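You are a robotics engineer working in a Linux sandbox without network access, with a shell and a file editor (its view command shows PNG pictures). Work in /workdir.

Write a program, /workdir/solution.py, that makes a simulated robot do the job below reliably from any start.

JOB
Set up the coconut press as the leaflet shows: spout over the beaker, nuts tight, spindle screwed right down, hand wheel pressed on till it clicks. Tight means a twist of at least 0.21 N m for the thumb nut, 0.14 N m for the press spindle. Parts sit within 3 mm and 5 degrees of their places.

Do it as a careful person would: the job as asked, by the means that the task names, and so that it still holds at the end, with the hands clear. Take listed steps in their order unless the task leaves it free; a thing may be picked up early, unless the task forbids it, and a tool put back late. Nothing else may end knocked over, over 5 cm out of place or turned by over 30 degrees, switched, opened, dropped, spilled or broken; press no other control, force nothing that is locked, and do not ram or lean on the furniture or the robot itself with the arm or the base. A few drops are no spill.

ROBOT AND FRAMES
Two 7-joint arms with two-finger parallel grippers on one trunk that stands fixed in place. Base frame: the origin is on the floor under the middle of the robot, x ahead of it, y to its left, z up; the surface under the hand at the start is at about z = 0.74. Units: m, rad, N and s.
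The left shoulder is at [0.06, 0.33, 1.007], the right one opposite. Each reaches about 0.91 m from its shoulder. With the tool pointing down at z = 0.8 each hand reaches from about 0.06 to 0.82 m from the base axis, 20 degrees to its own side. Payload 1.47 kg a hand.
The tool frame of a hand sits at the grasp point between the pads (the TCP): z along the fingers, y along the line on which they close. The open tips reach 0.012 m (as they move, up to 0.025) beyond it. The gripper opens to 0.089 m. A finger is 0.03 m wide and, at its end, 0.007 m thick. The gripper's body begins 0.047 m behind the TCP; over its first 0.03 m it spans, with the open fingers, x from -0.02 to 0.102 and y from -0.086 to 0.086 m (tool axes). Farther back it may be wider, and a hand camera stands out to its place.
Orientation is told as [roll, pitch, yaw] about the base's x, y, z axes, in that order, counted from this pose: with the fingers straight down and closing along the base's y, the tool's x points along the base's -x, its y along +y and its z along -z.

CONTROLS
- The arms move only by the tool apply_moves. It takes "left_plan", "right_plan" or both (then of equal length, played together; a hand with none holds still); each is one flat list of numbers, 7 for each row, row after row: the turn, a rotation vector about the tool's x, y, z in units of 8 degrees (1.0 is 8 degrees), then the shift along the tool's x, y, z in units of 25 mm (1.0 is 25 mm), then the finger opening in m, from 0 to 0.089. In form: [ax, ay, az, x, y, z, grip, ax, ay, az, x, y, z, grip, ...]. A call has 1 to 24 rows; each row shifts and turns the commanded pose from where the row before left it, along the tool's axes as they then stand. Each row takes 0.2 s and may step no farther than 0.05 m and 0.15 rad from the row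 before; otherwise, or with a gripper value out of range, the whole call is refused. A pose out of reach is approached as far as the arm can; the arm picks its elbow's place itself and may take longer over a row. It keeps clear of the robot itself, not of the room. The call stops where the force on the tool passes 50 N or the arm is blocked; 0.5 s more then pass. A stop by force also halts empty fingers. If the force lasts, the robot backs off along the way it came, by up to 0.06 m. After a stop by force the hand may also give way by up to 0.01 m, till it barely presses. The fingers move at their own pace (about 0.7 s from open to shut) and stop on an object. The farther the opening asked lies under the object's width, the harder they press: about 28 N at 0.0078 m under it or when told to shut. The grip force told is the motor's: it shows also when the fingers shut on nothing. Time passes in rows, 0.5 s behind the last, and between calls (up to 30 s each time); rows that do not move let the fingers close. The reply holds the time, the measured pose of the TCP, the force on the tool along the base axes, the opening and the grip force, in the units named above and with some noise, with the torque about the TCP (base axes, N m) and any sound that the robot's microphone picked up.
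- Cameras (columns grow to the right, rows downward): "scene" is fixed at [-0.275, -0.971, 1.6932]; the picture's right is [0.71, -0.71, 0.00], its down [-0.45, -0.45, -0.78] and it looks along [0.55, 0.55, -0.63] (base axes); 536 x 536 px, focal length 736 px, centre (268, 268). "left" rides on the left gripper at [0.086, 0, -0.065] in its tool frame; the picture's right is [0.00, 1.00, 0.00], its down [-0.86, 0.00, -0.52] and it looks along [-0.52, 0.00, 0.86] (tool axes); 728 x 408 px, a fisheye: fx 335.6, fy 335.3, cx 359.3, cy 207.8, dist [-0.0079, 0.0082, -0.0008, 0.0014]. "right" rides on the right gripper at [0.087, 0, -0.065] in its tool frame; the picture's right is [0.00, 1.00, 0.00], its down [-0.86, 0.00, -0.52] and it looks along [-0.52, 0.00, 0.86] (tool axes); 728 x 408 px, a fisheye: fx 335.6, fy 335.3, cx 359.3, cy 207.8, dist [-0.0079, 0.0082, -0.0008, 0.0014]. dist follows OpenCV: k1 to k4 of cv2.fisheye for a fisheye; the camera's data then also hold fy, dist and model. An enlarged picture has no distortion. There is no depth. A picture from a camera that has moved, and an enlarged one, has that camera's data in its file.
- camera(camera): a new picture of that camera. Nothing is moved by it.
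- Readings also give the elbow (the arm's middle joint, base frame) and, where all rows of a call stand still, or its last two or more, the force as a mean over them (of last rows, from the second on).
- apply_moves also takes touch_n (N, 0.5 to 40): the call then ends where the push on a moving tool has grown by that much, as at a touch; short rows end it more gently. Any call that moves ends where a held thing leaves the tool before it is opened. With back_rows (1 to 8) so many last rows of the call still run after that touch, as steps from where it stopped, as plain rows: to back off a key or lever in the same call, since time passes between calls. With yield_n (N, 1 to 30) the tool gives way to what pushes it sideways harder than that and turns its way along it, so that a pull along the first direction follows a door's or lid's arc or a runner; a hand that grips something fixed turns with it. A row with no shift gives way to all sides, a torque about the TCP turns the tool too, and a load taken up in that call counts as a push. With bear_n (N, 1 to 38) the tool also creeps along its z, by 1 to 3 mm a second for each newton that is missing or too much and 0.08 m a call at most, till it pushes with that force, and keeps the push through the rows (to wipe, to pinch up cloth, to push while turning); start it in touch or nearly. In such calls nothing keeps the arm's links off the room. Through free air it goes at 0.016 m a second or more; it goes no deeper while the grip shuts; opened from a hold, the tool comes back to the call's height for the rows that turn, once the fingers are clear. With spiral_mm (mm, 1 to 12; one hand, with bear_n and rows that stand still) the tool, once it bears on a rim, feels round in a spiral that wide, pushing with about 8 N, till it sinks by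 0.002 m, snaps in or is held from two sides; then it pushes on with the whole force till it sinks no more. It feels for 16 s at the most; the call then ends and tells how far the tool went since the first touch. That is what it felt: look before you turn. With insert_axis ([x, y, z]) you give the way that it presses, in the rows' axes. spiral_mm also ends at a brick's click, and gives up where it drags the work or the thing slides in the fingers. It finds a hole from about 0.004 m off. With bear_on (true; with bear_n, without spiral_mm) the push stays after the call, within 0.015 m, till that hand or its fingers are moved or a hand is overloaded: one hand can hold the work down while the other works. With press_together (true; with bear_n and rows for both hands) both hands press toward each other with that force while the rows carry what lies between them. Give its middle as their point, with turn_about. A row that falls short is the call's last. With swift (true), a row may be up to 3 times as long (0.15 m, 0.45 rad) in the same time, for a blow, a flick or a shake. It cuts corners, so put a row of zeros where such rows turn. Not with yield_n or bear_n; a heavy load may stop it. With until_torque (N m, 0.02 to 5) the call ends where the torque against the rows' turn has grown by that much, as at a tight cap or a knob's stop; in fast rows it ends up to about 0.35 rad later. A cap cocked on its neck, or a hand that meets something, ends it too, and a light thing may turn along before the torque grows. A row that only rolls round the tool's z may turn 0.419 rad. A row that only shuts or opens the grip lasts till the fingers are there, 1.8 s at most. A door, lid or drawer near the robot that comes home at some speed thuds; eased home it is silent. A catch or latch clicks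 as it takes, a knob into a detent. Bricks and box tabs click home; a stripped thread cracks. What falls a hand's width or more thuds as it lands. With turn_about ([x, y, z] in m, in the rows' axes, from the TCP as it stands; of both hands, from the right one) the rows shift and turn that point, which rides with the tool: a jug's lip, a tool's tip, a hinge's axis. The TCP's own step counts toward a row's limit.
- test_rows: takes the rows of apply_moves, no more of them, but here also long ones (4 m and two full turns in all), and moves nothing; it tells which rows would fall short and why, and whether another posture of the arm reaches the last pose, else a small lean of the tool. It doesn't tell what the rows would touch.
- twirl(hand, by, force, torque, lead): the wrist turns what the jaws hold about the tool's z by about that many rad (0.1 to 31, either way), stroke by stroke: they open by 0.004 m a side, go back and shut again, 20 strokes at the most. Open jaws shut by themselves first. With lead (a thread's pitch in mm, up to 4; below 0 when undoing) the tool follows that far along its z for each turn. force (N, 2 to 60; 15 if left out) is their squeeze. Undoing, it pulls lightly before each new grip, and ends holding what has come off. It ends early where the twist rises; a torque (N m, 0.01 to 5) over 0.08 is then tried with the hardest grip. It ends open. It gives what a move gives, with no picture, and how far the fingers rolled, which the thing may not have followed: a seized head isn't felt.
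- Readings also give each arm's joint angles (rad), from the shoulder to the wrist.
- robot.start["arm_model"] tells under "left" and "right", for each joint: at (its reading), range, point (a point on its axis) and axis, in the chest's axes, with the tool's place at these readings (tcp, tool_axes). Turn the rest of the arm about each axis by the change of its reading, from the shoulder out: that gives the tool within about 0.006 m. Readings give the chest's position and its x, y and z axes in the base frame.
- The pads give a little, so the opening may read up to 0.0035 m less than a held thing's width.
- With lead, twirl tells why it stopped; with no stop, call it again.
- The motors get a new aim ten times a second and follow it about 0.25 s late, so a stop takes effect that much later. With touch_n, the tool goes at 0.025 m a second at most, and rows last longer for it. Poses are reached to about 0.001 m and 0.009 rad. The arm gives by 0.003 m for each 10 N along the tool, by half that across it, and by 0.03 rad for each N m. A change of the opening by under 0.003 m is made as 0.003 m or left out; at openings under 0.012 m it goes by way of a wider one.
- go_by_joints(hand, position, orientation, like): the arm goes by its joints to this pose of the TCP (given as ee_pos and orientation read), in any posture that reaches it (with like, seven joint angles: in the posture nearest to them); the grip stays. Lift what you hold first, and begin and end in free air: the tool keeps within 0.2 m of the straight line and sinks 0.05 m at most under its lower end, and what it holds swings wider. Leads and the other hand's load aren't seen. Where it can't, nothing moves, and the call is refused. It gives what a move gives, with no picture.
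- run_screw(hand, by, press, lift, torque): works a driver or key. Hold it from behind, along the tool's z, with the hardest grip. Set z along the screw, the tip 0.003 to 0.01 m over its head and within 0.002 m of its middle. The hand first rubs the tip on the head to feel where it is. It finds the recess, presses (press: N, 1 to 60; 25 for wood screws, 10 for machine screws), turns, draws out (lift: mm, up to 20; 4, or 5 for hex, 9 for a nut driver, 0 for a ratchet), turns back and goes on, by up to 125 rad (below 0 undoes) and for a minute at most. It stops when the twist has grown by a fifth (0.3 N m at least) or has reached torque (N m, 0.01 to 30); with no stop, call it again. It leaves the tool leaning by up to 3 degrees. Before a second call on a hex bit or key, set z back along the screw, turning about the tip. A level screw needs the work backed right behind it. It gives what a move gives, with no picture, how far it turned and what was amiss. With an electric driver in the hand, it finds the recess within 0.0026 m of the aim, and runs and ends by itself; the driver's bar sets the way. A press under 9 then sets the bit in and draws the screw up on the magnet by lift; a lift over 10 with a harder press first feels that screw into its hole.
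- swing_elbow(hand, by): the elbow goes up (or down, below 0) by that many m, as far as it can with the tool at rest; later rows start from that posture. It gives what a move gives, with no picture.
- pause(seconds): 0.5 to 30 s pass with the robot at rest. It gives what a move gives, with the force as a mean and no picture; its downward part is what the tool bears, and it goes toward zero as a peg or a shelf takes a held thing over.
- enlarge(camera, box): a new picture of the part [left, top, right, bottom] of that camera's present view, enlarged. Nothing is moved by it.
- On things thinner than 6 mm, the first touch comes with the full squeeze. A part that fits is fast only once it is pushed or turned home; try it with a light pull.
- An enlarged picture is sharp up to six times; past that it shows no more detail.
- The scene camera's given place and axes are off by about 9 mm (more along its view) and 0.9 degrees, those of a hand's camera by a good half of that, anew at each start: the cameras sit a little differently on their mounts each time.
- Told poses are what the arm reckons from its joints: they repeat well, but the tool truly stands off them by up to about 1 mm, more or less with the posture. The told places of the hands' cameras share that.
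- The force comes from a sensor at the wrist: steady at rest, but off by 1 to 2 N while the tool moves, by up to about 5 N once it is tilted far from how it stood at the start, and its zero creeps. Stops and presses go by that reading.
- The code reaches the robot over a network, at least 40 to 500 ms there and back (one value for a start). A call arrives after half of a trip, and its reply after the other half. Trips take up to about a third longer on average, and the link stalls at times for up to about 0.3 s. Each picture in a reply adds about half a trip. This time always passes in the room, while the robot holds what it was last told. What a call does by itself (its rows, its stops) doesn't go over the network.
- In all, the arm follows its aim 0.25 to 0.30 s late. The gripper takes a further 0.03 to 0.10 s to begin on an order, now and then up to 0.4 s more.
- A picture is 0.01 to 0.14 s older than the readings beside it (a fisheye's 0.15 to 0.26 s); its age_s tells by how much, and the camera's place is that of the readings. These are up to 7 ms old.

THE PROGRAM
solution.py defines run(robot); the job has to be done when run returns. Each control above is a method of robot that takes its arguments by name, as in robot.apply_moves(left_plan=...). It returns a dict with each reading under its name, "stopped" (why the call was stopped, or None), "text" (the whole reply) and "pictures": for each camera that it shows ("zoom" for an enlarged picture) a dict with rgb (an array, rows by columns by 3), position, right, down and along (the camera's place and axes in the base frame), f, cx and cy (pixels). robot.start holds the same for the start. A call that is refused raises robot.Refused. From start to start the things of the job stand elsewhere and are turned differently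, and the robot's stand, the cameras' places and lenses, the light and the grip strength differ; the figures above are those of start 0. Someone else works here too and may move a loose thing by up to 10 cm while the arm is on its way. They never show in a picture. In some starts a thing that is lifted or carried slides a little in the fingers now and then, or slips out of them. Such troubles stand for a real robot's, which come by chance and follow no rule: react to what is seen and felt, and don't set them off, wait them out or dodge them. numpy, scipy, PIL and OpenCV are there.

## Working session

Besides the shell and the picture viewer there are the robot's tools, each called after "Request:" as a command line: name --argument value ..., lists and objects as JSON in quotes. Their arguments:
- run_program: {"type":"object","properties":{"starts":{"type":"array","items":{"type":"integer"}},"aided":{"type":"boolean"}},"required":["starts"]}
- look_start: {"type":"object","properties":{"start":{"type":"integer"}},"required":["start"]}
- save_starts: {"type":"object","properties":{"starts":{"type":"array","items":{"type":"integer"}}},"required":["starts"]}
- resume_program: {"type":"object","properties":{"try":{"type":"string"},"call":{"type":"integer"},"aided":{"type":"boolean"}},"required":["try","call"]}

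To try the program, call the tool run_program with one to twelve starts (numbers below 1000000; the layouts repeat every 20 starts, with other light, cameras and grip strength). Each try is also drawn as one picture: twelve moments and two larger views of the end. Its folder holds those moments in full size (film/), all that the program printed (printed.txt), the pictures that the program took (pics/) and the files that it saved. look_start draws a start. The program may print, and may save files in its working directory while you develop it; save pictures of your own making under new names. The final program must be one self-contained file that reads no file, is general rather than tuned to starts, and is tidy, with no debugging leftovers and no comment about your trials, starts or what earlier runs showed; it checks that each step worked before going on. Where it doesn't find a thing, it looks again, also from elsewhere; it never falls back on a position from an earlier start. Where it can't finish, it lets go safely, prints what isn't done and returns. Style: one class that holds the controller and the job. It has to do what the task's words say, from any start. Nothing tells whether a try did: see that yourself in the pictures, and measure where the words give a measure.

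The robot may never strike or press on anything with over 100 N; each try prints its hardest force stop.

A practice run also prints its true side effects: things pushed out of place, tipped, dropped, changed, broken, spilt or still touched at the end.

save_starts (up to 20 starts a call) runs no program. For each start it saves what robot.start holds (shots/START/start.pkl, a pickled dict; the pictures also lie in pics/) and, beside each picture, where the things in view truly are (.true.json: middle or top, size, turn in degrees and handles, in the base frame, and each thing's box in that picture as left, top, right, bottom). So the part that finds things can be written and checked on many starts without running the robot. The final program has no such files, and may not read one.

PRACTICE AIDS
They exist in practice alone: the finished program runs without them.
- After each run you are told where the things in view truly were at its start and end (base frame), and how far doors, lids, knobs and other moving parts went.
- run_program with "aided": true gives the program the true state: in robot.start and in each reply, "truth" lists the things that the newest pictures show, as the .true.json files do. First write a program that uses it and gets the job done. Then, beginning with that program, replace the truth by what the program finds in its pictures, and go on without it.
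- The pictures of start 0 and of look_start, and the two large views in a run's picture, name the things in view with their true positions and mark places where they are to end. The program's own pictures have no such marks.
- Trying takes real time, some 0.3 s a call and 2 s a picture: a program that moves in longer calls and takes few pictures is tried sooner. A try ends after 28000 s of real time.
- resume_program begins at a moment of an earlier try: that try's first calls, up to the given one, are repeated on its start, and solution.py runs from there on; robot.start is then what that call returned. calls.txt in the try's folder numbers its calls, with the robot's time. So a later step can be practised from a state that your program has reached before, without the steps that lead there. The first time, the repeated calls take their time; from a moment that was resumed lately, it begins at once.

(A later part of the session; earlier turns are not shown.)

```bash
cd /workdir && cat src/a_geom.py src/b_shapes.py
```

```text
"""Sets up the coconut press: beaker, pan, basket, cake, plate, bar, nuts, spindle, wheel.

Every part is described by a few tubes and boxes. The same description is used to find the part
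in the hand cameras (by its edges), to measure it in the fingers, and to keep the hands off it.
Poses are 4 x 4 matrices in metres; the shapes are written down in millimetres.
"""
import contextlib
import itertools
from types import SimpleNamespace

import cv2
import numpy as np
from scipy import ndimage
from scipy.optimize import least_squares
from scipy.spatial.transform import Rotation

MM = 0.001
DEG = np.pi / 180
TABLE_Z = 0.74


# ---------------------------------------------------------------------------------- poses

def shift(x=0.0, y=0.0, z=0.0):
    pose = np.eye(4)
    pose[:3, 3] = x, y, z
    return pose


def turn(x=0.0, y=0.0, z=0.0):
    pose = np.eye(4)
    pose[:3, :3] = cv2.Rodrigues(np.array([x, y, z], float))[0]
    return pose


def nudge(step):
    """The pose that a step (three shifts, three turns) stands for."""
    return shift(*step[:3]) @ turn(*step[3:])


def inverse(pose):
    return np.linalg.inv(pose)


def apply(pose, points):
    return np.asarray(points) @ pose[:3, :3].T + pose[:3, 3]


def rotation_vector(pose):
    return Rotation.from_matrix(pose[:3, :3]).as_rotvec()


def heading(pose):
    return np.arctan2(pose[1, 0], pose[0, 0])


def lean(pose):
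    """The angle between a pose's z axis and the plumb line."""
    return np.arccos(min(1.0, abs(pose[2, 2])))


def tilt_of(pose):
    """How far a part is tipped from upright, in degrees."""
    return np.arccos(np.clip(pose[2, 2], -1, 1)) / DEG


def wrap(angle):
    return (angle + np.pi) % (2 * np.pi) - np.pi


def apart(a, b):
    """The level distance between two poses."""
    return np.linalg.norm(a[:2, 3] - b[:2, 3])


def standing(x, y, z=TABLE_Z, yaw=0.0):
    return shift(x, y, z) @ turn(z=yaw)


def pointing_down(x, y, z, yaw):
    """A tool pose with the fingers down and the camera on the side that yaw points to."""
    return standing(x, y, z, yaw) @ turn(x=np.pi)


def raised(pose, by):
    return shift(z=by) @ pose


def at_height(pose, z):
    return raised(pose, z - pose[2, 3])


# --------------------------------------------------------------------------------- solids

def tube(radius, low, high, bore=0.0, bevel=0.0, x=0.0, y=0.0, drawn=True):
    return SimpleNamespace(round=True, frame=shift(x * MM, y * MM, (low + high) / 2 * MM),
                           half=np.array([radius, radius, (high - low) / 2]) * MM,
                           bore=bore * MM, bevel=bevel * MM, drawn=drawn)


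def box(xs, ys, zs, yaw=0.0, drawn=True):
    spans = np.array([xs, ys, zs], float) * MM
    return SimpleNamespace(round=False, frame=turn(z=yaw * DEG) @ shift(*spans.mean(1)),
                           half=np.abs(spans[:, 1] - spans[:, 0]) / 2, drawn=drawn)


def rod(start, end, radius):
    """A tube between two points."""
    length = np.linalg.norm(end - start)
    x, y, z = (end - start) / length
    return placed([tube(radius, 0, length / MM)],
                  standing(*start, np.arctan2(y, x)) @ turn(y=np.arccos(z)))


def placed(shape, pose):
    return [SimpleNamespace(**{**vars(solid), "frame": pose @ solid.frame}) for solid in shape]


def distance_to(shape, points):
    """How far each point is from the nearest solid; below zero inside one."""
    nearest = np.full(len(points), np.inf)
    for solid in shape:
        local = (points - solid.frame[:3, 3]) @ solid.frame[:3, :3]
        if solid.round:
            radius = np.hypot(local[:, 0], local[:, 1])
            across = radius - solid.half[0]
            if solid.bore:
                across = np.maximum(across, solid.bore - radius)
            beyond = np.c_[across, np.abs(local[:, 2]) - solid.half[2]]
        else:
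            beyond = np.abs(local) - solid.half
        outside = np.linalg.norm(np.maximum(beyond, 0), axis=1)
        nearest = np.minimum(nearest, outside + np.minimum(beyond.max(1), 0))
    return nearest


def lowest(shape):
    return min(solid.frame[2, 3] - np.abs(solid.frame[2, :3]) @ solid.half for solid in shape)


def in_the_way(shape, points, eye):
    """The solids that come near the lines from some points to the eye."""
    if not shape or not len(points):
        return []
    middle = points.mean(0)
    sight = (eye - middle) / np.linalg.norm(eye - middle)
    aside = np.linalg.norm(np.cross([solid.frame[:3, 3] for solid in shape] - eye, sight), axis=1)
    sizes = np.linalg.norm([solid.half for solid in shape], axis=1)
    return itertools.compress(shape, aside - sizes < np.linalg.norm(points - middle, axis=1).max())


def hidden_by(shape, points, eye):
    """Which points have a solid between them and the eye."""
    hidden = np.zeros(len(points), bool)
    for solid in in_the_way(shape, points, eye):
        start = (points - solid.frame[:3, 3]) @ solid.frame[:3, :3]
        ray = (eye - points) @ solid.frame[:3, :3] + 1e-9

        def through_cylinder(radius):
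            a, b = (ray[:, :2] ** 2).sum(1), (ray[:, :2] * start[:, :2]).sum(1)
            root = np.sqrt(np.maximum(b * b - a * ((start[:, :2] ** 2).sum(1) - radius ** 2), 0))
            return (-b - root) / a, (-b + root) / a

        half = solid.half - [0, 0, solid.bevel] if solid.round else solid.half
        ends = np.stack([(-half - start) / ray, (half - start) / ray])
        enter, leave = np.maximum(ends.min(0).max(1), 0), np.minimum(ends.max(0).min(1), 1)
        hollow = 0
        if solid.round:
            near, far = through_cylinder(half[0])
            enter, leave = np.maximum(enter, near), np.minimum(leave, far)
            near, far = through_cylinder(solid.bore)
            hollow = np.maximum(np.minimum(leave, far) - np.maximum(enter, near), 0)
        hidden |= (leave - enter - hollow) * np.linalg.norm(ray, axis=1) > 0.3 * MM
    return hidden


def outline(shape, eye, spacing):
    """Points and directions along the edges and silhouettes of solids, as seen from the eye."""
    points, tangents = [np.zeros((0, 3))], [np.zeros((0, 3))]

    def line(frame, a, b):
        length = np.linalg.norm(b - a)
        count = int(length / spacing + 0.3)
        if count:
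            points.append(apply(frame, a + np.outer((np.arange(count) + 0.5) / count, b - a)))
            tangents.append(np.tile(frame[:3, :3] @ (b - a) / length, (count, 1)))

    def circle(frame, radius, z):
        angle = np.linspace(0, 2 * np.pi, max(12, int(2 * np.pi * radius / spacing)), False)
        cos, sin = np.cos(angle), np.sin(angle)
        points.append(apply(frame, np.c_[radius * cos, radius * sin, np.full_like(cos, z)]))
        tangents.append(np.c_[-sin, cos, 0 * cos] @ frame[:3, :3].T)

    for solid in shape:
        if solid.round:
            radius, _, top = solid.half
            for side in (-1, 1):
                circle(solid.frame, radius, side * (top - solid.bevel))
                if solid.bevel:
                    circle(solid.frame, radius - solid.bevel, side * top)
                if solid.bore:
                    circle(solid.frame, solid.bore, side * top)
            x, y, _ = apply(inverse(solid.frame), eye)
            if np.hypot(x, y) > radius:
                for side in (-1, 1):
                    angle = np.arctan2(y, x) + side * np.arccos(radius / np.hypot(x, y))
                    end = np.array([radius * np.cos(angle), radius * np.sin(angle),
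                                    top - solid.bevel])
                    line(solid.frame, end * [1, 1, -1], end)
        else:
            for axis, a, b in itertools.product(range(3), (-1, 1), (-1, 1)):
                line(solid.frame, np.roll([-1, a, b], axis) * solid.half,
                     np.roll([1, a, b], axis) * solid.half)
    return np.vstack(points), np.vstack(tangents)


def edge_points(shape, spacing=6 * MM):
    return outline(shape, np.zeros(3), spacing)[0]


def clearance(shape, others, enough=0.03):
    """The least distance between two sets of solids, counted up to enough."""
    def near(some, rest):
        gaps = distance_to(rest, np.reshape([solid.frame[:3, 3] for solid in some], (-1, 3)))
        return [solid for solid, gap in zip(some, gaps)
                if gap < enough + np.linalg.norm(solid.half)]

    others = near(others, shape)
    shape = near(shape, others)
    return min(distance_to(a, edge_points(b)).min(initial=enough)
               for a, b in ((shape, others), (others, shape)))


def floor_under(solids, x, y):
    """The height of the highest surface at a place."""
    heights = TABLE_Z + np.arange(0, 0.2, MM)
    inside = distance_to(solids, np.c_[np.tile([x, y], (len(heights), 1)), heights]) < 0.5 * MM
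    return heights[inside].max(initial=TABLE_Z)


def ruggedness(peaks, corners, width):
    """The length of a way, weighted with the height of whatever peaks lie within a width of it."""
    total = 0
    for start, end in zip(corners, corners[1:]):
        spots = np.linspace(start, end, 41)[1::2, None]
        near = np.linalg.norm(spots - peaks[:, :2], axis=2) < width
        tops = (near * (peaks[:, 2] - TABLE_Z)).max(1)
        total += np.linalg.norm(end - start) * (0.04 + tops.mean())
    return total


def overlaps(shape, solids):
    """Whether a shape takes up room that some solids take up already."""
    core = [SimpleNamespace(**{**vars(solid), "half": np.maximum(solid.half - 2.5 * MM, 0.1 * MM),
                               "bore": 0, "bevel": 0}) for solid in shape]
    return distance_to(solids, edge_points(core)).min() < -0.5 * MM


def is_resting(shape, solids):
    """Whether a shape touches the table or some solids, and reaches into neither."""
    gap = min(lowest(shape) - TABLE_Z, clearance(shape, solids))
    return -2 * MM < gap < 3 * MM and not overlaps(shape, solids)


# ------------------------------------------------------------------------ the press's parts
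# The base's frame lies on the table under the press's axis: x runs through the posts and the
# beaker's ring is on -y. Every other part has its frame in the middle of its underside.

POST_X, RING_Y = 82, -94
LYING = 81  # The tilt of the spindle when it lies on its head and its tip.
FOOT = [box((-99, 99), (-126.7, 61), (0, 14))]
RING = [tube(28.7, 14, 19.2, bore=25.4, y=RING_Y)]
PLATFORM = [tube(63.3, 58.5, 66), tube(24, 14, 58.5, drawn=False),
            *[box((57, 63.3), (-7, 7), (66, 73), yaw) for yaw in (45, 135, 225, 315)]]
POSTS = [tube(7.8, 12, 162, bevel=1.7, x=x) for x in (-POST_X, POST_X)]
STUDS = [tube(3.85, 161, 196, bevel=0.8, x=x) for x in (-POST_X, POST_X)]
BUSH = [tube(13.5, 16, 21, bore=7.65)]
SHAPES = {
    "base": PLATFORM + FOOT + RING + POSTS + STUDS,
    "leaflet": placed([box((0, 3), (-210, 210), (0, 306))], turn(y=30 * DEG)),
    "beaker": [tube(24.9, 0, 40.2, bore=21.9), tube(23.5, -0.4, 3, drawn=False)],
    "pan": [tube(56, 0, 26, bore=52.7), tube(52.7, 0, 4, drawn=False),
            box((-11.8, -9.3), (-84, -55), (0, 16)), box((9.3, 11.8), (-84, -55), (0, 16)),
            box((-9.3, 9.3), (-84.5, -50), (0, 3.5)),
            *[box(radii, (-4, 4), heights, yaw) for yaw in (45, 135, 225, 315)
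              for radii, heights in (((44, 47), (2, 9)), ((47, 52.5), (9, 14)))]],
    "basket": [tube(42.6, 0, 62, bore=39.9)],
    "dish": [box((-60, 60), (-60, 60), (0, 4), drawn=False),
             *[box((56, 60), (-60, 60), (0, 10), yaw) for yaw in (0, 90, 180, 270)]],
    "cake": [tube(27.4, 0, 48, bevel=2.6)],
    "plate": [tube(38.8, 1.5, 7), tube(12, 4, 38, bevel=2)],
    "bar": BUSH + [box((-100, 100), (-15.8, 15.8), (0, 16)),
                   *[tube(4.9, 0, 16, x=x) for x in (-POST_X, POST_X)]],
    "nut": [tube(14.4, 4, 16, bore=4.3), tube(9, 0, 4, bore=4.3, drawn=False)],
    "holder": [tube(13.4, 5, 30.2, bore=8.1), box((-28, 28), (-28, 28), (0, 5))],
    "spindle": [tube(13.5, 42, 60, bevel=1.5), tube(4.8, 59, 73, bevel=1),
                tube(5.5, 0, 43, bevel=1), *[tube(7, z, z + 1.2) for z in np.arange(3.9, 41, 4)]],
    "wheel": [tube(27.7, 17.5, 30), tube(11, 0, 17.5)],
}
RESTING_TILTS = {"beaker": (0, 90, 180), "pan": (0,), "basket": (0, 90), "cake": (0, 90),
                 "plate": (0, 131, 180), "bar": (0, 90), "nut": (0, 90, 180),
                 "spindle": (0,), "wheel": (0, 46, 90, 180)}


def tip_reach(gap):
    """How far the finger tips stand beyond the tool point; their linkage swings on an arc."""
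    return np.sqrt(0.055 ** 2 - (gap / 2 - 0.009) ** 2) - 0.030


def fingers(gap):
    """The four solids of the pads and the four of their linkage, in the tool frame."""
    pad, tip = gap / 2 / MM, tip_reach(gap) / MM
    return [box((-width, width), (side * pad, side * (pad + thick)), (tip - end, tip - start))
            for width, thick, start, end in
            ((15, 7, 0, 20), (15, 13, 20, 38), (15, 24, 38, 50), (16, 42, 50, 95))
            for side in (-1, 1)]


GRIPPER = [box((-20, 20), (-45, 45), (-77, -47)), box((-38, 38), (-55, 55), (-150, -77)),
           box((68, 118), (-18, 18), (-105, -55)), box((38, 105), (-9, 9), (-150, -95)),
           tube(50, -300, -150)]


def grasps(height, width, opening, squeeze, release=None, pitches=(0, 12, -12, 20, -20, 30, -30),
           frames=(np.eye(4),), cost=0.0):
    """Ways to hold a part, with the finger tips down to a height on a frame's z axis."""
    return [SimpleNamespace(
        pose=frame @ pointing_down(0, 0, height * MM, 0) @ turn(y=pitch * DEG)
        @ shift(x=pitch / 3 * MM, z=-tip_reach(width * MM)),
        width=width * MM, opening=opening * MM, squeeze=squeeze * MM,
        release=(release or opening) * MM, cost=cost + abs(pitch - pitches[0]) / 20)
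        for pitch in pitches for frame in frames]


def part(parent, seat, free, ways, spins=24, thread=None):
    """Where a part goes in its parent, how far above that it is free, and how it is held."""
    return SimpleNamespace(
        parent=parent, seat=shift(*np.multiply(seat, MM)), free=free * MM, grasps=ways,
        spins=[turn(z=2 * np.pi * index / spins) for index in range(spins)], thread=thread)


def thread(pitch, travel, torque, ways):
    return SimpleNamespace(pitch=pitch * MM, travel=travel * MM, torque=torque, grasps=ways)


def on_wall(radius, yaws):
    return [turn(z=yaw * DEG) @ standing(0, radius * MM, 0, flip)
            for yaw in yaws for flip in (0, np.pi)]


def from_any_side(middle, *fingering, off_centre=9):
    """Ways to hold a round part across its width, however it has fallen."""
    return grasps(*fingering, pitches=(0,), frames=[
        shift(z=middle * MM) @ turn(y=angle * DEG) @ shift(x=aside * MM)
        for angle in range(0, 360, 30) for aside in (0, off_centre, -off_centre)])


def beside_head(tilt, yaw):
    return shift(z=51 * MM) @ turn(y=-tilt * DEG) @ turn(z=yaw * DEG)


BAR_GRASPS = [*grasps(4.5, 31.8, 48, 0),
              *grasps(3, 31.8, 44, 0, cost=2, frames=[shift(x=-0.025), shift(x=0.025)]),
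              *grasps(3, 31.8, 40, 0, cost=8, frames=[shift(x=-0.05), shift(x=0.05)])]
NUT_GRASPS = grasps(5, 29.6, 50, 0, 40)
HEAD_GRASPS = grasps(44, 26.6, 45, 0, 40)
SPINDLE_GRASPS = [*grasps(-9.5, 26.6, 42, 0, pitches=(26, 0, -20),
                          frames=[beside_head(LYING, 180)]),
                  *HEAD_GRASPS[:1],
                  *grasps(7.8, 18, 32, 0, pitches=(0,), cost=3,
                          frames=[beside_head(90, 90), beside_head(90, -90)])]
PARTS = {
    "beaker": part("base", (0, RING_Y, 15), 15, grasps(16, 49.6, 72, 45, 62)),
    "pan": part("base", (0, 0, 66), 18,
                grasps(8, 4.4, 25, 0, 18, frames=on_wall(54.3, (0, 90, -90))), spins=1),
    "basket": part("pan", (0, 0, 4), 30, grasps(37, 5.6, 25, 0, frames=on_wall(41, (0,)))),
    "cake": part("basket", (0, 0, 0), 72, grasps(37, 48, 75, 46.5, 57.5, pitches=(0,))),
    "plate": part("basket", (0, 0, 48), 24, grasps(18, 23.3, 50, 0, 35)),
    "bar": part("base", (0, 0, 162), 44, BAR_GRASPS, spins=2),
    **{name: part("base", (x, 0, 185.3), 20, NUT_GRASPS,
                  thread=thread(1.25, 7.3, 0.21, NUT_GRASPS))
       for name, x in (("first nut", POST_X), ("second nut", -POST_X))},
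    "spindle": part("bar", (0, 0, 14.5), 17, SPINDLE_GRASPS,
                    thread=thread(4, 20.2, 0.14, HEAD_GRASPS)),
    "wheel": part("bar", (0, 0, 54.5), 22, grasps(17, 55.1, 75, 0)),
}
FALLEN_GRASPS = {
    "beaker": from_any_side(20, -10, 49.6, 72, 45, 62),
    "basket": from_any_side(31, -3, 85, 89, 80),
    "cake": from_any_side(24, -10, 48, 75, 46.5),
    "plate": from_any_side(4, -6, 77.3, 89, 0),
    "bar": grasps(3, 20.8, 40, 0, 30, pitches=(0,),
                  frames=[shift(z=10.5 * MM) @ turn(x=roll * DEG) for roll in (90, -90)]),
    "nut": from_any_side(10, -3, 29.6, 46, 0, 40, off_centre=11.5),
    "wheel": from_any_side(23, -1, 55.1, 75, 0),
}
# A leaning hand reaches farther, so the bar may be taken as if it were tipped a little.
TIPPED = {"bar": [spin @ shift(z=2.5 * MM) @ turn(x=roll * DEG)
                  for spin in PARTS["bar"].spins for roll in (8, -8)]}
ON_TOP = {"cake": grasps(48, 20, 20, 20)[0], "wheel": grasps(32, 0, 0, 0)[0]}


def kind(name):
    return name.split()[-1]


def shape_of(name):
    return SHAPES[kind(name)]
```

```bash
cd /workdir && cat src/c_vision.py
```

```text
# ------------------------------------------------------------------------------- pictures

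def camera_pose(picture):
    pose = shift(*picture["position"])
    axes = np.column_stack([picture["right"], picture["down"], picture["along"]])
    pose[:3, :3] = Rotation.from_matrix(axes).as_matrix()
    return pose


def find_edges(rgb):
    """For each pixel: the gradient, the nearest edge's distance and direction, and any glare."""
    smooth = 100 * np.log(cv2.GaussianBlur(np.float32(rgb), (0, 0), 1.0) + 40)
    gx, gy = (cv2.Sobel(smooth, cv2.CV_32F, *order, scale=1 / 8) for order in ((1, 0), (0, 1)))
    size = np.hypot(gx, gy).max(2)
    floor = max(0.55, 2.2 * np.percentile(size[size > 1e-3], 35))
    thin = cv2.Canny(np.int16(gx * 100), np.int16(gy * 100), 100 * floor, 190 * floor,
                     L2gradient=True)
    direction = ((gx + 1j * gy) ** 2).sum(2)
    direction /= np.abs(direction) + 1e-9
    gap, nearest = ndimage.distance_transform_edt(thin == 0, return_indices=True)
    return SimpleNamespace(gx=gx, gy=gy, floor=floor, gap=np.float32(gap),
                           direction=direction[tuple(nearest)],
                           glare=np.float32(cv2.blur(np.float32(rgb), (5, 5)).min(2) > 246))


def make_view(picture, pose, blockers=()):
    """A picture with its lens, its camera's pose and the solids known to be in front of it."""
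    fisheye = picture.get("model") == "fisheye"
    return SimpleNamespace(
        rgb=np.asarray(picture["rgb"]), edges=find_edges(picture["rgb"]),
        pose=pose, blockers=list(blockers),
        focal=np.array([picture["f"], picture.get("fy", picture["f"])]),
        centre=np.array([picture["cx"], picture["cy"]]) - 0.5,
        distortion=np.asarray(picture["dist"]) if fisheye else None)


def behind(views, solids):
    return [SimpleNamespace(**{**vars(view), "blockers": view.blockers + solids})
            for view in views]


def project(view, points):
    local = (np.asarray(points) - view.pose[:3, 3]) @ view.pose[:3, :3]
    if view.distortion is None:
        flat = local[..., :2] / np.maximum(local[..., 2:], 1e-4)
    else:
        radius = np.linalg.norm(local[..., :2], axis=-1, keepdims=True) + 1e-12
        angle = np.arctan2(radius, local[..., 2:])
        bent = angle * np.polyval([*view.distortion[::-1], 1], angle ** 2)
        flat = local[..., :2] / radius * bent
    return flat * view.focal + view.centre


def on_plane(view, pixels, z):
    """Where the rays of pixels meet a level plane, as complex numbers x + iy."""
    flat = (pixels - view.centre) / view.focal
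    ahead = np.ones(len(flat))
    if view.distortion is not None:
        bent = np.linalg.norm(flat, axis=1) + 1e-9
        ahead = bent / np.tan(bent / np.polyval([*view.distortion[::-1], 1], bent ** 2))
    rays, eye = np.c_[flat, ahead] @ view.pose[:3, :3].T, view.pose[:3, 3]
    return (eye + rays * (z - eye[2]) / np.minimum(rays[:, 2:], -1e-3)) @ [1, 1j, 0]


def in_picture(view, pixels, margin=3):
    size = np.array(view.rgb.shape[1::-1])
    return ((pixels >= margin) & (pixels <= size - 1 - margin)).all(-1)


def frame_around(view, solids):
    """A square part of the picture that holds some solids; None if it is too wide to enlarge."""
    size = np.array(view.rgb.shape[1::-1])
    pixels = project(view, edge_points(solids)).clip(0, size)
    side = int(np.clip(np.ptp(pixels, axis=0).max() + 70, 180, size[1]))
    corner = np.clip((pixels.min(0) + pixels.max(0) - side) / 2, 0, size - side).astype(int)
    farthest = np.linalg.norm((np.abs(corner + side / 2 - view.centre) + side / 2) / view.focal)
    return np.r_[corner, corner + side].tolist() if farthest < 61 * DEG else None


def sample(image, pixels):
    grid = np.asarray(pixels, np.float32).reshape(len(pixels), -1, 2)
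    values = cv2.remap(image, grid, None, cv2.INTER_LINEAR, borderMode=cv2.BORDER_REPLICATE)
    return values.reshape(*np.shape(pixels)[:-1], *image.shape[2:])


def visible_outline(view, shape, pose, spacing):
    """The points and directions of a part's outline that the view shows, in the part's frame."""
    eye = view.pose[:3, 3]
    own_eye = apply(inverse(pose), eye)
    points, tangents = outline([solid for solid in shape if solid.drawn], own_eye, spacing)
    world = apply(pose, points)
    keep = in_picture(view, project(view, world)) & ~hidden_by(shape, points, own_eye)
    keep[keep] = ~hidden_by(view.blockers, world[keep], eye)
    return points[keep], tangents[keep]


def project_outline(view, poses, points, tangents):
    """Pixels and unit normals (as complex numbers) of an outline, for one pose or many."""
    axes, origin = np.swapaxes(poses[..., :3, :3], -1, -2), poses[..., None, :3, 3]
    pixels = project(view, points @ axes + origin)
    along = project(view, (points + 0.1 * MM * tangents) @ axes + origin) - pixels
    normals = along[..., 1] - 1j * along[..., 0]
    return pixels, normals / (np.abs(normals) + 1e-12)


def pixel_size(view, pose):
    """The length that a pixel spans at a pose."""
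    local = apply(inverse(view.pose), pose[:3, 3])
    depth = local[2] if view.distortion is None else np.linalg.norm(local)
    return max(depth, 0.02) / view.focal[0]


def edge_support(view, poses, points, tangents, tolerance):
    """For each pose, how many points of an outline lie on edges that run the same way."""
    edges = view.edges
    width, scores = max(1.0, tolerance / pixel_size(view, poses[len(poses) // 2])), []
    for chunk in np.array_split(poses, 1 + len(poses) * len(points) // 200000):
        pixels, normals = project_outline(view, chunk, points, tangents)
        inside = in_picture(view, pixels)
        column, row = np.moveaxis(np.rint(pixels * inside[..., None]).astype(int), -1, 0)
        aligned = (edges.direction[row, column] * np.conj(normals) ** 2).real
        near = np.exp(-0.5 * (edges.gap[row, column] / width) ** 2)
        scores.append((aligned * aligned * aligned * near * inside).sum(1))
    return np.concatenate(scores)


def match(views, shape, poses, tolerance, spacing=2.5 * MM):
    """For each of some neighbouring poses, the share of the outline that lies on edges.

    Glare washes edges out, so that part of the outline which lies in glare counts for less.
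    """
    poses = np.asarray(poses)
    middle, support, total = poses[len(poses) // 2], np.zeros(len(poses)), 0.02 / spacing
    weights = np.array([pixel_size(view, middle) for view in views]) ** -4.0
    for view, weight in zip(views, weights / weights.max(initial=0)):
        points, tangents = visible_outline(view, shape, middle, spacing)
        support += weight * edge_support(view, poses, points, tangents, tolerance)
        column, row = np.rint(project(view, apply(middle, points))).astype(int).T
        total += weight * (1 - 0.6 * view.edges.glare[row, column]).sum()
    return support / total


def edge_offsets(view, pixels, normals, reach):
    """How far along its normal each pixel is from the likeliest edge; NaN where none is."""
    edges = view.edges
    steps = np.arange(-np.ceil(reach) - 1, np.ceil(reach) + 1.1, 0.5)
    unit = np.c_[normals.real, normals.imag]
    probes = pixels[:, None] + steps[:, None] * unit[:, None]
    gx, gy = sample(edges.gx, probes), sample(edges.gy, probes)
    nx, ny = unit.T[:, :, None, None]
    across = ndimage.gaussian_filter1d(np.linalg.norm(gx * nx + gy * ny, axis=2), 1.0, axis=1)
    along = np.linalg.norm(gx * ny - gy * nx, axis=2)[:, 1:-1]
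    before, here, after = across[:, :-2], across[:, 1:-1], across[:, 2:]
    peaks = (here > before) & (here >= after) & (here > 1.5 * edges.floor) & (here > 1.5 * along)
    merit = peaks * here ** 0.3 * np.exp(-(steps[1:-1] / reach) ** 2)
    best = np.arange(len(pixels)), merit.argmax(1)
    bend = np.minimum((before - 2 * here + after)[best], -1e-9)
    offsets = steps[1:-1][best[1]] + 0.25 * (before - after)[best] / bend
    return np.where(merit[best] > 0, offsets, np.nan)


def align(views, shape, poses_for, spread, reaches, start=0.0):
    """The parameters that lay a shape's outline on the edges of all views.

    poses_for turns parameters into the shape's pose in each view; spread says how far each
    parameter may be expected to lie from zero; reaches are the search widths, round by round.
    """
    spread = np.asarray(spread, float)
    values = start / spread
    for reach in reaches:
        poses = poses_for(values * spread)
        varied = [poses_for((values + 0.01 * step) * spread) for step in np.eye(len(spread))]
        slopes, misses, widths = [], [], []
        for index, (view, pose) in enumerate(zip(views, poses)):
            points, tangents = visible_outline(view, shape, pose, 2.5 * pixel_size(view, pose))
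            if len(points) == 0:
                continue
            pixels, normals = project_outline(view, pose, points, tangents)
            width = max(1.5, reach / pixel_size(view, pose))
            offsets = edge_offsets(view, pixels, normals, width)
            found = np.isfinite(offsets)
            moved = np.array([project(view, apply(other[index], points)) for other in varied])
            slope = ((moved - pixels) * np.c_[normals.real, normals.imag]).sum(2).T / 0.01
            slopes.append(slope[found])
            misses.append(offsets[found])
            widths.append(np.full(found.sum(), width))
        if not slopes:
            break
        slope, miss, width = np.vstack(slopes), np.concatenate(misses), np.concatenate(widths)
        change = np.zeros(len(spread))
        for _ in range(6):
            weight = 1 / (width ** 2 + (3 * (miss - slope @ change)) ** 2)
            change = np.linalg.solve(slope.T * weight @ slope + np.eye(len(spread)),
                                     slope.T * weight @ miss - values)
        values += change
    return values * spread


def best_nearby(views, shape, guesses, span, step):
    """The best of some guesses, each tried at every step within a span around it."""
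    count = round(span / step)
    offsets = np.array([shift(x * step, y * step) for x, y in
                        itertools.product(range(-count, count + 1), repeat=2)])
    poses = [offsets @ guess for guess in guesses]
    scores = [match(views, shape, some, 0.6 * step, max(step, 2.5 * MM)) for some in poses]
    return np.concatenate(poses)[np.argmax(scores)]


def best_turn(views, shape, pose):
    """A round part's pose, turned about its axis to where its corners lie on edges."""
    corners = [SimpleNamespace(**{**vars(solid), "drawn": not solid.round}) for solid in shape]
    poses = np.array([pose @ turn(z=yaw * DEG) for yaw in np.arange(0, 360, 0.5)])
    scores = [match(views, corners, some, 0.7 * MM) for some in np.split(poses, 24)]
    return poses[np.argmax(scores)]


def settle(views, shape, pose, spread, reach=3 * MM):
    """A pose fitted to the edges, and its score; spread is in mm and degrees, in base axes."""
    centre = shift(*(pose @ shape[0].frame)[:3, 3])
    free = np.flatnonzero(spread)

    def poses_for(values):
        step = np.zeros(6)
        step[free] = values
        return [centre @ nudge(step) @ inverse(centre) @ pose] * max(1, len(views))

    spread = (np.array(spread) * np.repeat([MM, DEG], 3))[free]
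    fitted = poses_for(align(views, shape, poses_for, spread, np.geomspace(reach, 0.6 * MM, 6)))[0]
    return fitted, match(views, shape, [fitted], 0.7 * MM)[0]


def settle_in_hand(view, shape, tool, hold, squash):
    """A held part's pose in the tool frame, and its score: it may have sunk, or even swivelled.

    squash is the share of its width by which the fingers press a soft part in.
    """
    pads = shift(z=15 * MM)

    def hold_for(values):
        return pads @ nudge(values[:6]) @ inverse(pads) @ hold @ turn(z=values[6])

    def poses_for(values):
        return [tool @ np.diag([1, 1 - squash * (1 + values[7]), 1, 1]) @ hold_for(values)]

    def fit(sideways, pitches, play, give):
        slides = np.array([[x * MM, 0, z * MM, 0, pitch * DEG, 0, 0, 0] for x in sideways
                           for z in range(-12, 13, 2) for pitch in pitches])
        scores = match([view], shape, [poses_for(slide)[0] for slide in slides], 1.2 * MM)
        spread = [play, MM, 3 * MM, 0.003, 20 * play, 0.01, 0.02, give]
        values = align([view], shape, poses_for, spread, np.geomspace(2.5 * MM, 0.5 * MM, 7),
                       slides[scores.argmax()])
        return hold_for(values), match([view], shape, poses_for(values), 0.7 * MM)[0]

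    sunk = fit([0], [0], 0.05 * MM, 0.2)
    swivelled = fit(range(-8, 9, 2), range(-15, 16, 3), 5 * MM, 0.005)
    return swivelled if swivelled[1] > 1.3 * sunk[1] else sunk


def calibrate(views, base):
    """A hand camera's offset from its told pose, and the base's pose, from views all round it."""
    spread = np.array([5 * MM, 5 * MM, 0.02, *[4 * MM] * 3, *[0.008] * 3])
    shape = SHAPES["base"]

    def poses_for(values):
        return [view.pose @ inverse(view.pose @ nudge(values[3:])) @ base
                @ standing(*values[:2], 0, values[2]) for view in views]

    def score(values):
        return np.mean([match([view], shape, [pose], 0.7 * MM)
                        for view, pose in zip(views, poses_for(values))])

    def misses(values):
        offsets = (poses_for(values * spread) - seen)[:, :3, 3]
        return np.r_[(offsets / [MM, MM, 6 * MM]).ravel(), values]

    heights = [raised(base, z * MM) for z in (-10, 0, 10)]
    seen = np.array([best_nearby([view], shape, heights, 20 * MM, 2 * MM) for view in views])
    rough = least_squares(misses, np.zeros(9)).x * spread
    fits = [align(views, shape, poses_for, spread, np.geomspace(reach, 0.6 * MM, 8), rough)
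            for reach in (2.5 * MM, 5 * MM)]
    best = max(fits, key=score)
    return nudge(best[3:]), base @ standing(*best[:2], 0, best[2]), score(best)


# -------------------------------------------------------------------------- finding parts

CELL = 0.003
GRID = np.mgrid[0.18:0.95:CELL, -0.87:0.87:CELL]
COLOURS = {
    "red": lambda hue, rich, light: (np.cos(hue - 2 * DEG) > 0.96) & (rich > 0.38),
    "teal": lambda hue, rich, light: (np.cos(hue - 180 * DEG) > 0.8) & (rich > 0.35),
    "brass": lambda hue, rich, light: (np.cos(hue - 45 * DEG) > 0.92) & (rich > 0.28),
    "black": lambda hue, rich, light: (light < 0.6) & (rich < 0.45),
    "pale": lambda hue, rich, light: (light > 0.6) & (rich < 0.35),
}
PAINT = {"bar": "red", "beaker": "teal", "nut": "brass", "wheel": "black", "cake": "pale"}
YAWS = {"holder": range(0, 90, 6), "dish": range(0, 90, 3), "bar": (-2, 0, 2)}
YAW_STEPS = {"bar": 5, "pan": 90}
LEVEL, FREE = (3, 3, 0, 0, 0, 3), (3, 3, 3, 5, 5, 5)
STANDING = ("bar", "pan", "basket", "plate", "wheel", "beaker", "cake", "first nut", "second nut",
            "holder")


def least_score(name):
    """The share of a thing's outline that a close view shows at the least, if the pose is right."""
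    return {"bar": 0.53, "beaker": 0.45, "basket": 0.42, "plate": 0.4, "nut": 0.34, "pan": 0.26,
            "spindle": 0.17}.get(kind(name), 0.3)


def chance_score(name):
    """The share of a thing's outline that may lie on edges where the thing is not."""
    return {"bar": 0.36, "pan": 0.26, "spindle": 0.125}.get(name, 0.3)


def exposure(views, shape):
    """How far a fit can be trusted, from 0 to 1: less where over half of the shape is hidden."""
    hidden = [hidden_by(view.blockers, edge_points(shape), view.pose[:3, 3]) for view in views]
    return min(1, 2 - 2 * np.mean(hidden))


def colour_mask(view, colour):
    smooth = cv2.GaussianBlur(np.float32(view.rgb), (0, 0), 1.0) + 3
    hue, rich, light = cv2.split(cv2.cvtColor(smooth, cv2.COLOR_RGB2HSV))
    return np.float32(COLOURS[colour](hue * DEG, rich, light / np.percentile(light, 75)))


def silhouette(view, solids):
    mask = np.zeros(view.rgb.shape[:2], np.uint8)
    for solid in solids:
        pixels = project(view, edge_points([solid]))
        if in_picture(view, pixels).any():
            cv2.fillConvexPoly(mask, cv2.convexHull(np.int32(pixels.clip(-5000, 5000))), 1)
    return mask


def showing(views, pose):
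    """The three nearest of the views that have a place in their picture."""
    views = [view for view in views if in_picture(view, project(view, pose[:3, 3]))]
    return sorted(views, key=lambda view: pixel_size(view, pose))[:3]


def table_map(views, images, height):
    """The views' images, laid on the grid at a height above the table and blended."""
    points = np.c_[GRID[0].ravel(), GRID[1].ravel(), np.full(GRID[0].size, TABLE_Z + height)]
    total, weights = 0, 0.02
    for view, image in zip(views, images):
        eye, pixels = view.pose[:3, 3], project(view, points).reshape(*GRID[0].shape, 2)
        steep = ((eye[2] - TABLE_Z) / np.linalg.norm(points - eye, axis=1)) ** 8
        free = sample(cv2.dilate(silhouette(view, view.blockers), np.ones((5, 5))), pixels) == 0
        weight = steep.reshape(free.shape) * in_picture(view, pixels) * free
        total, weights = total + weight * sample(image, pixels), weights + weight
    return np.float32(total / weights)


def peaks_of(scores, count):
    cells = np.argwhere((scores == ndimage.maximum_filter(scores, 9)) & (scores > 1e-3))
    return sorted(map(tuple, cells), key=lambda cell: -scores[cell])[:count]


def patches_like(table, shape, yaws, count):
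    """The poses at which a map is high within a shape's level section and low around it."""
    offsets = np.mgrid[-55:56, -55:56, 0:1].reshape(3, -1).T * CELL
    scores = []
    for yaw in yaws:
        beyond = distance_to(placed(shape, turn(z=yaw * DEG)), offsets).reshape(111, 111)
        inside, border = beyond < 0, (beyond > CELL) & (beyond < 0.02)
        scores.append(cv2.filter2D(table, -1, inside / inside.sum() - border / border.sum(),
                                   borderType=cv2.BORDER_CONSTANT))
    best = np.argmax(scores, 0)
    return [standing(GRID[0][cell], GRID[1][cell], yaw=yaws[best[cell]] * DEG)
            for cell in peaks_of(np.max(scores, 0), count)]


def red_slabs(views, slab, count):
    """Likely poses, but for half turns, of a red box that lies on the table."""
    red = table_map(views, [colour_mask(view, "red") for view in views], 2 * slab.half[2])
    return patches_like(red, placed([slab], inverse(slab.frame)), range(0, 180, 3), count)


def lying(place, height=11.5, tilt=LYING):
    """The pose of the spindle with its middle at a height over a place on the table."""
    return place @ shift(z=height * MM) @ turn(y=tilt * DEG) @ shift(z=-36.5 * MM)


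def glittering_spots(views, count):
    """Likely places of the lying spindle: it is full of fine detail, unlike the table."""
    detail = []
    for view in views:
        edges = view.edges
        bend = cv2.Sobel(edges.gx.mean(2), -1, 1, 0) + cv2.Sobel(edges.gy.mean(2), -1, 0, 1)
        blur = MM * view.focal[0] / (view.pose[2, 3] - TABLE_Z)
        sharp = cv2.GaussianBlur(np.float32(np.abs(bend) > 8 * edges.floor), (0, 0), blur)
        detail.append(np.minimum(1.5 * sharp, 1))
    busy = table_map(views, detail, 12 * MM)
    long_lines = np.maximum(*[cv2.morphologyEx(cv2.dilate(busy, None), cv2.MORPH_OPEN,
                                               np.ones(size)) for size in ((1, 35), (35, 1))])
    plain = placed([*SHAPES["spindle"][:2], tube(7, 0, 43)], lying(np.eye(4), 0, 90))
    return patches_like(np.maximum(busy - long_lines, 0), plain, range(0, 360, 10), count)


def ring_centres(views, shape, height, count):
    """Likely poses of a round part: every edge votes for the centres of the rims it may be on."""
    votes = np.zeros(GRID[0].shape)
    for view in views:
        rows, columns = np.nonzero((view.edges.gap == 0) & (silhouette(view, view.blockers) == 0))
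        along = 1j * np.sqrt(view.edges.direction[rows, columns])
        pixels = np.c_[columns, rows]
        for solid in [solid for solid in shape[:2] if solid.round and solid.drawn]:
            z = TABLE_Z + height + solid.frame[2, 3] + solid.half[2] - solid.bevel / 2
            points = on_plane(view, pixels, z)
            steps = on_plane(view, pixels + np.c_[along.real, along.imag], z) - points + 1e-12
            for radius, side in itertools.product(
                    {solid.half[0] - solid.bevel / 2, solid.bore} - {0}, (1j, -1j)):
                centres = points + side * radius * steps / np.abs(steps)
                cells = np.rint((np.c_[centres.real, centres.imag] - GRID[:, 0, 0]) / CELL)
                cells = cells[((cells >= 0) & (cells < votes.shape)).all(1)]
                np.add.at(votes, tuple(cells.astype(int).T), 1)
    around = ndimage.gaussian_filter(votes, 4)
    scores = (ndimage.gaussian_filter(votes, 0.8) - around) / np.sqrt(around + 1)
    return [standing(GRID[0][cell], GRID[1][cell], TABLE_Z + height)
            for cell in peaks_of(scores, count)]


def find_base(views):
    """The base's pose and score: the red foot gives its place, the edges its quarter turn."""
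    found = [(None, 0)]
    for slab in red_slabs(views, FOOT[0], 1):
        guesses = [slab @ turn(z=(quarter + slight) * DEG) @ shift(y=-FOOT[0].frame[1, 3])
                   for quarter in (0, 90, 180, 270) for slight in (-3, 0, 3)]
        near = showing(views, slab)
        pose = best_nearby(near, SHAPES["base"], guesses, 12 * MM, 4 * MM)
        found.append(settle(near, SHAPES["base"], pose, LEVEL, 5 * MM))
    return found[-1]


def find_leaflet(views):
    """The pose of the leaflet's board, which faces the robot from the back of the table."""
    points, tangents = outline(SHAPES["leaflet"], np.zeros(3), 25 * MM)

    def best(poses):
        support = sum(edge_support(view, np.array(poses), points, tangents, 3 * MM)
                      for view in views)
        return poses[support.argmax()]

    rough = best([standing(x, y, yaw=yaw * DEG) for x in np.arange(0.5, 0.9, 0.006)
                  for y in np.arange(-0.3, 0.31, 0.1) for yaw in np.arange(-24, 25, 1.5)])
    return best([rough @ standing(x * MM, y * MM, 0, yaw * DEG) for y in range(-300, 301, 4)
                 for x in (-4, 0, 4) for yaw in (-1, 0, 1)])


def paint_share(view, what, pose):
    """How well the colour at a pose suits a kind of thing, from 0.4 to 1."""
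    if what not in PAINT:
        return 1
    area = silhouette(view, placed(SHAPES[what], pose))
    return min(1, 0.4 + 2 * cv2.mean(colour_mask(view, PAINT[what]), area)[0])


def refine(views, what, guess, spread=LEVEL):
    """A thing's pose near a guess, and its score by edges and colour."""
    pose, score = settle(views, SHAPES[what], guess, spread)
    if what == "pan":
        pose, score = settle(views, SHAPES[what], best_turn(views, SHAPES[what], pose), spread, MM)
    return pose, score * paint_share(views[0], what, pose)


def find_standing(views, what):
    """The pose and score of the likeliest thing of a kind that stands on the table."""
    shape, found = SHAPES[what], [(None, 0)]
    guesses = (red_slabs(views, shape[1], 2) if what == "bar" else
               ring_centres(views, shape, 4 * MM * (what == "cake"), 6))
    for guess in guesses:
        near = showing(views, guess)
        if near and distance_to(near[0].blockers, apply(guess, [[0, 0, 8 * MM]])) > 7 * MM:
            turned = [guess @ turn(z=yaw * DEG) for yaw in YAWS.get(what, [0])]
            found.append(refine(near, what, best_nearby(near, shape, turned, 4 * MM, 2 * MM)))
    return max(found, key=lambda fit: fit[1])


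def ways_to_rest(what, place, tilt, step):
    """The poses of a part that is tipped by an angle and rests on a place, turned step by step."""
    tipped = turn(x=tilt * DEG) @ shift(z=-SHAPES[what][0].frame[2, 3])
    tipped = raised(tipped, -lowest(placed(SHAPES[what], tipped)))
    alike = tilt % 180 == 0 and what not in ("bar", "pan")
    return [place @ turn(z=yaw * DEG) @ tipped for yaw in range(0, 360, 360 if alike else step)]


def likely_spots(views, what, last, radius):
    """Where a part may have come to rest, whichever way up, within a radius of its last pose."""
    shape, solids, found = SHAPES[what], views[0].blockers, []
    for x, y in GRID[:, ::12, ::12].reshape(2, -1).T:
        place = standing(x, y)
        near = showing(views, place)[:2] if apart(place, last) < radius else []
        for tilt in RESTING_TILTS[what] if near else []:
            guesses = ways_to_rest(what, at_height(place, floor_under(solids, x, y)), tilt,
                                   YAW_STEPS.get(what, 18))
            pose = best_nearby(near, shape, guesses, 18 * MM, 4.5 * MM)
            found.append((pose, match(near, shape, [pose], 2.5 * MM)[0], near))
    found = [refine(near, what, pose) for pose, _, near in sorted(found, key=lambda f: -f[1])[:20]]
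    spots = []
    for pose, score in sorted(found, key=lambda fit: -fit[1]):
        spot = standing(*(pose @ shape[0].frame)[:2, 3])
        if (score > 0.2 and all(apart(spot, other) > 0.015 for other in spots)
                and not overlaps(placed(shape, pose), solids)):
            spots.append(spot)
    return glittering_spots(views, 2) + spots[:2] if what == "spindle" else spots[:3]


def find_fallen(views, what, spot):
    """A part's pose and score in enlarged views of a spot; it may lean on something there."""
    def explained(fit):
        shown = sum(len(visible_outline(view, shape, fit[0], MM)[0]) for view in views)
        return (fit[1] - 0.3) * shown

    shape, solids, found = SHAPES[what], views[0].blockers, []
    around = complex(*spot[:2, 3]) + np.r_[0, 0.02 * np.exp(1j * np.arange(6))]
    floors = {floor_under(solids, point.real, point.imag) for point in around}
    for floor, tilt in itertools.product(floors, RESTING_TILTS[what]):
        for askew in (0, -15, 15, -30, 30):
            if 0 <= tilt + askew <= 180:
                guesses = ways_to_rest(what, at_height(spot, floor), tilt + askew,
                                       4 if what == "bar" else 15)
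                guess = best_nearby(views, shape, guesses, 12 * MM, 2 * MM)
                leaning = settle(views, shape, guess, FREE, 6 * MM)[0]
                pose, score = refine(views, what, leaning, FREE)
                found += [(pose, 0.87 * score)] + [refine(views, what, guess)] * (askew == 0)
    found = [fit for fit in found if is_resting(placed(shape, fit[0]), solids)]
    return max(found, key=explained, default=(None, 0))


def find_spindle(views):
    """The lying spindle's pose and score in enlarged views; either end may lie on something."""
    shape, found = SHAPES["spindle"], [(None, 0)]
    for spot, flip, propped in itertools.product(
            glittering_spots(views, 1), (0, 180), ((), (16, 74), (13.5, 88))):
        guesses = [lying(spot @ turn(z=(flip + yaw) * DEG), *propped) for yaw in range(-9, 10, 3)]
        if propped and clearance(placed(shape, guesses[3]), views[0].blockers) > 8 * MM:
            continue
        pose = best_nearby(views, shape, guesses, 8 * MM, MM)
        pose, score = settle(views, shape, pose, LEVEL, 1.5 * MM)
        if not propped or clearance(placed(shape, raised(pose, -3 * MM)), views[0].blockers) < -MM:
            found.append((pose, score))
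    return max(found, key=lambda fit: fit[1])
```

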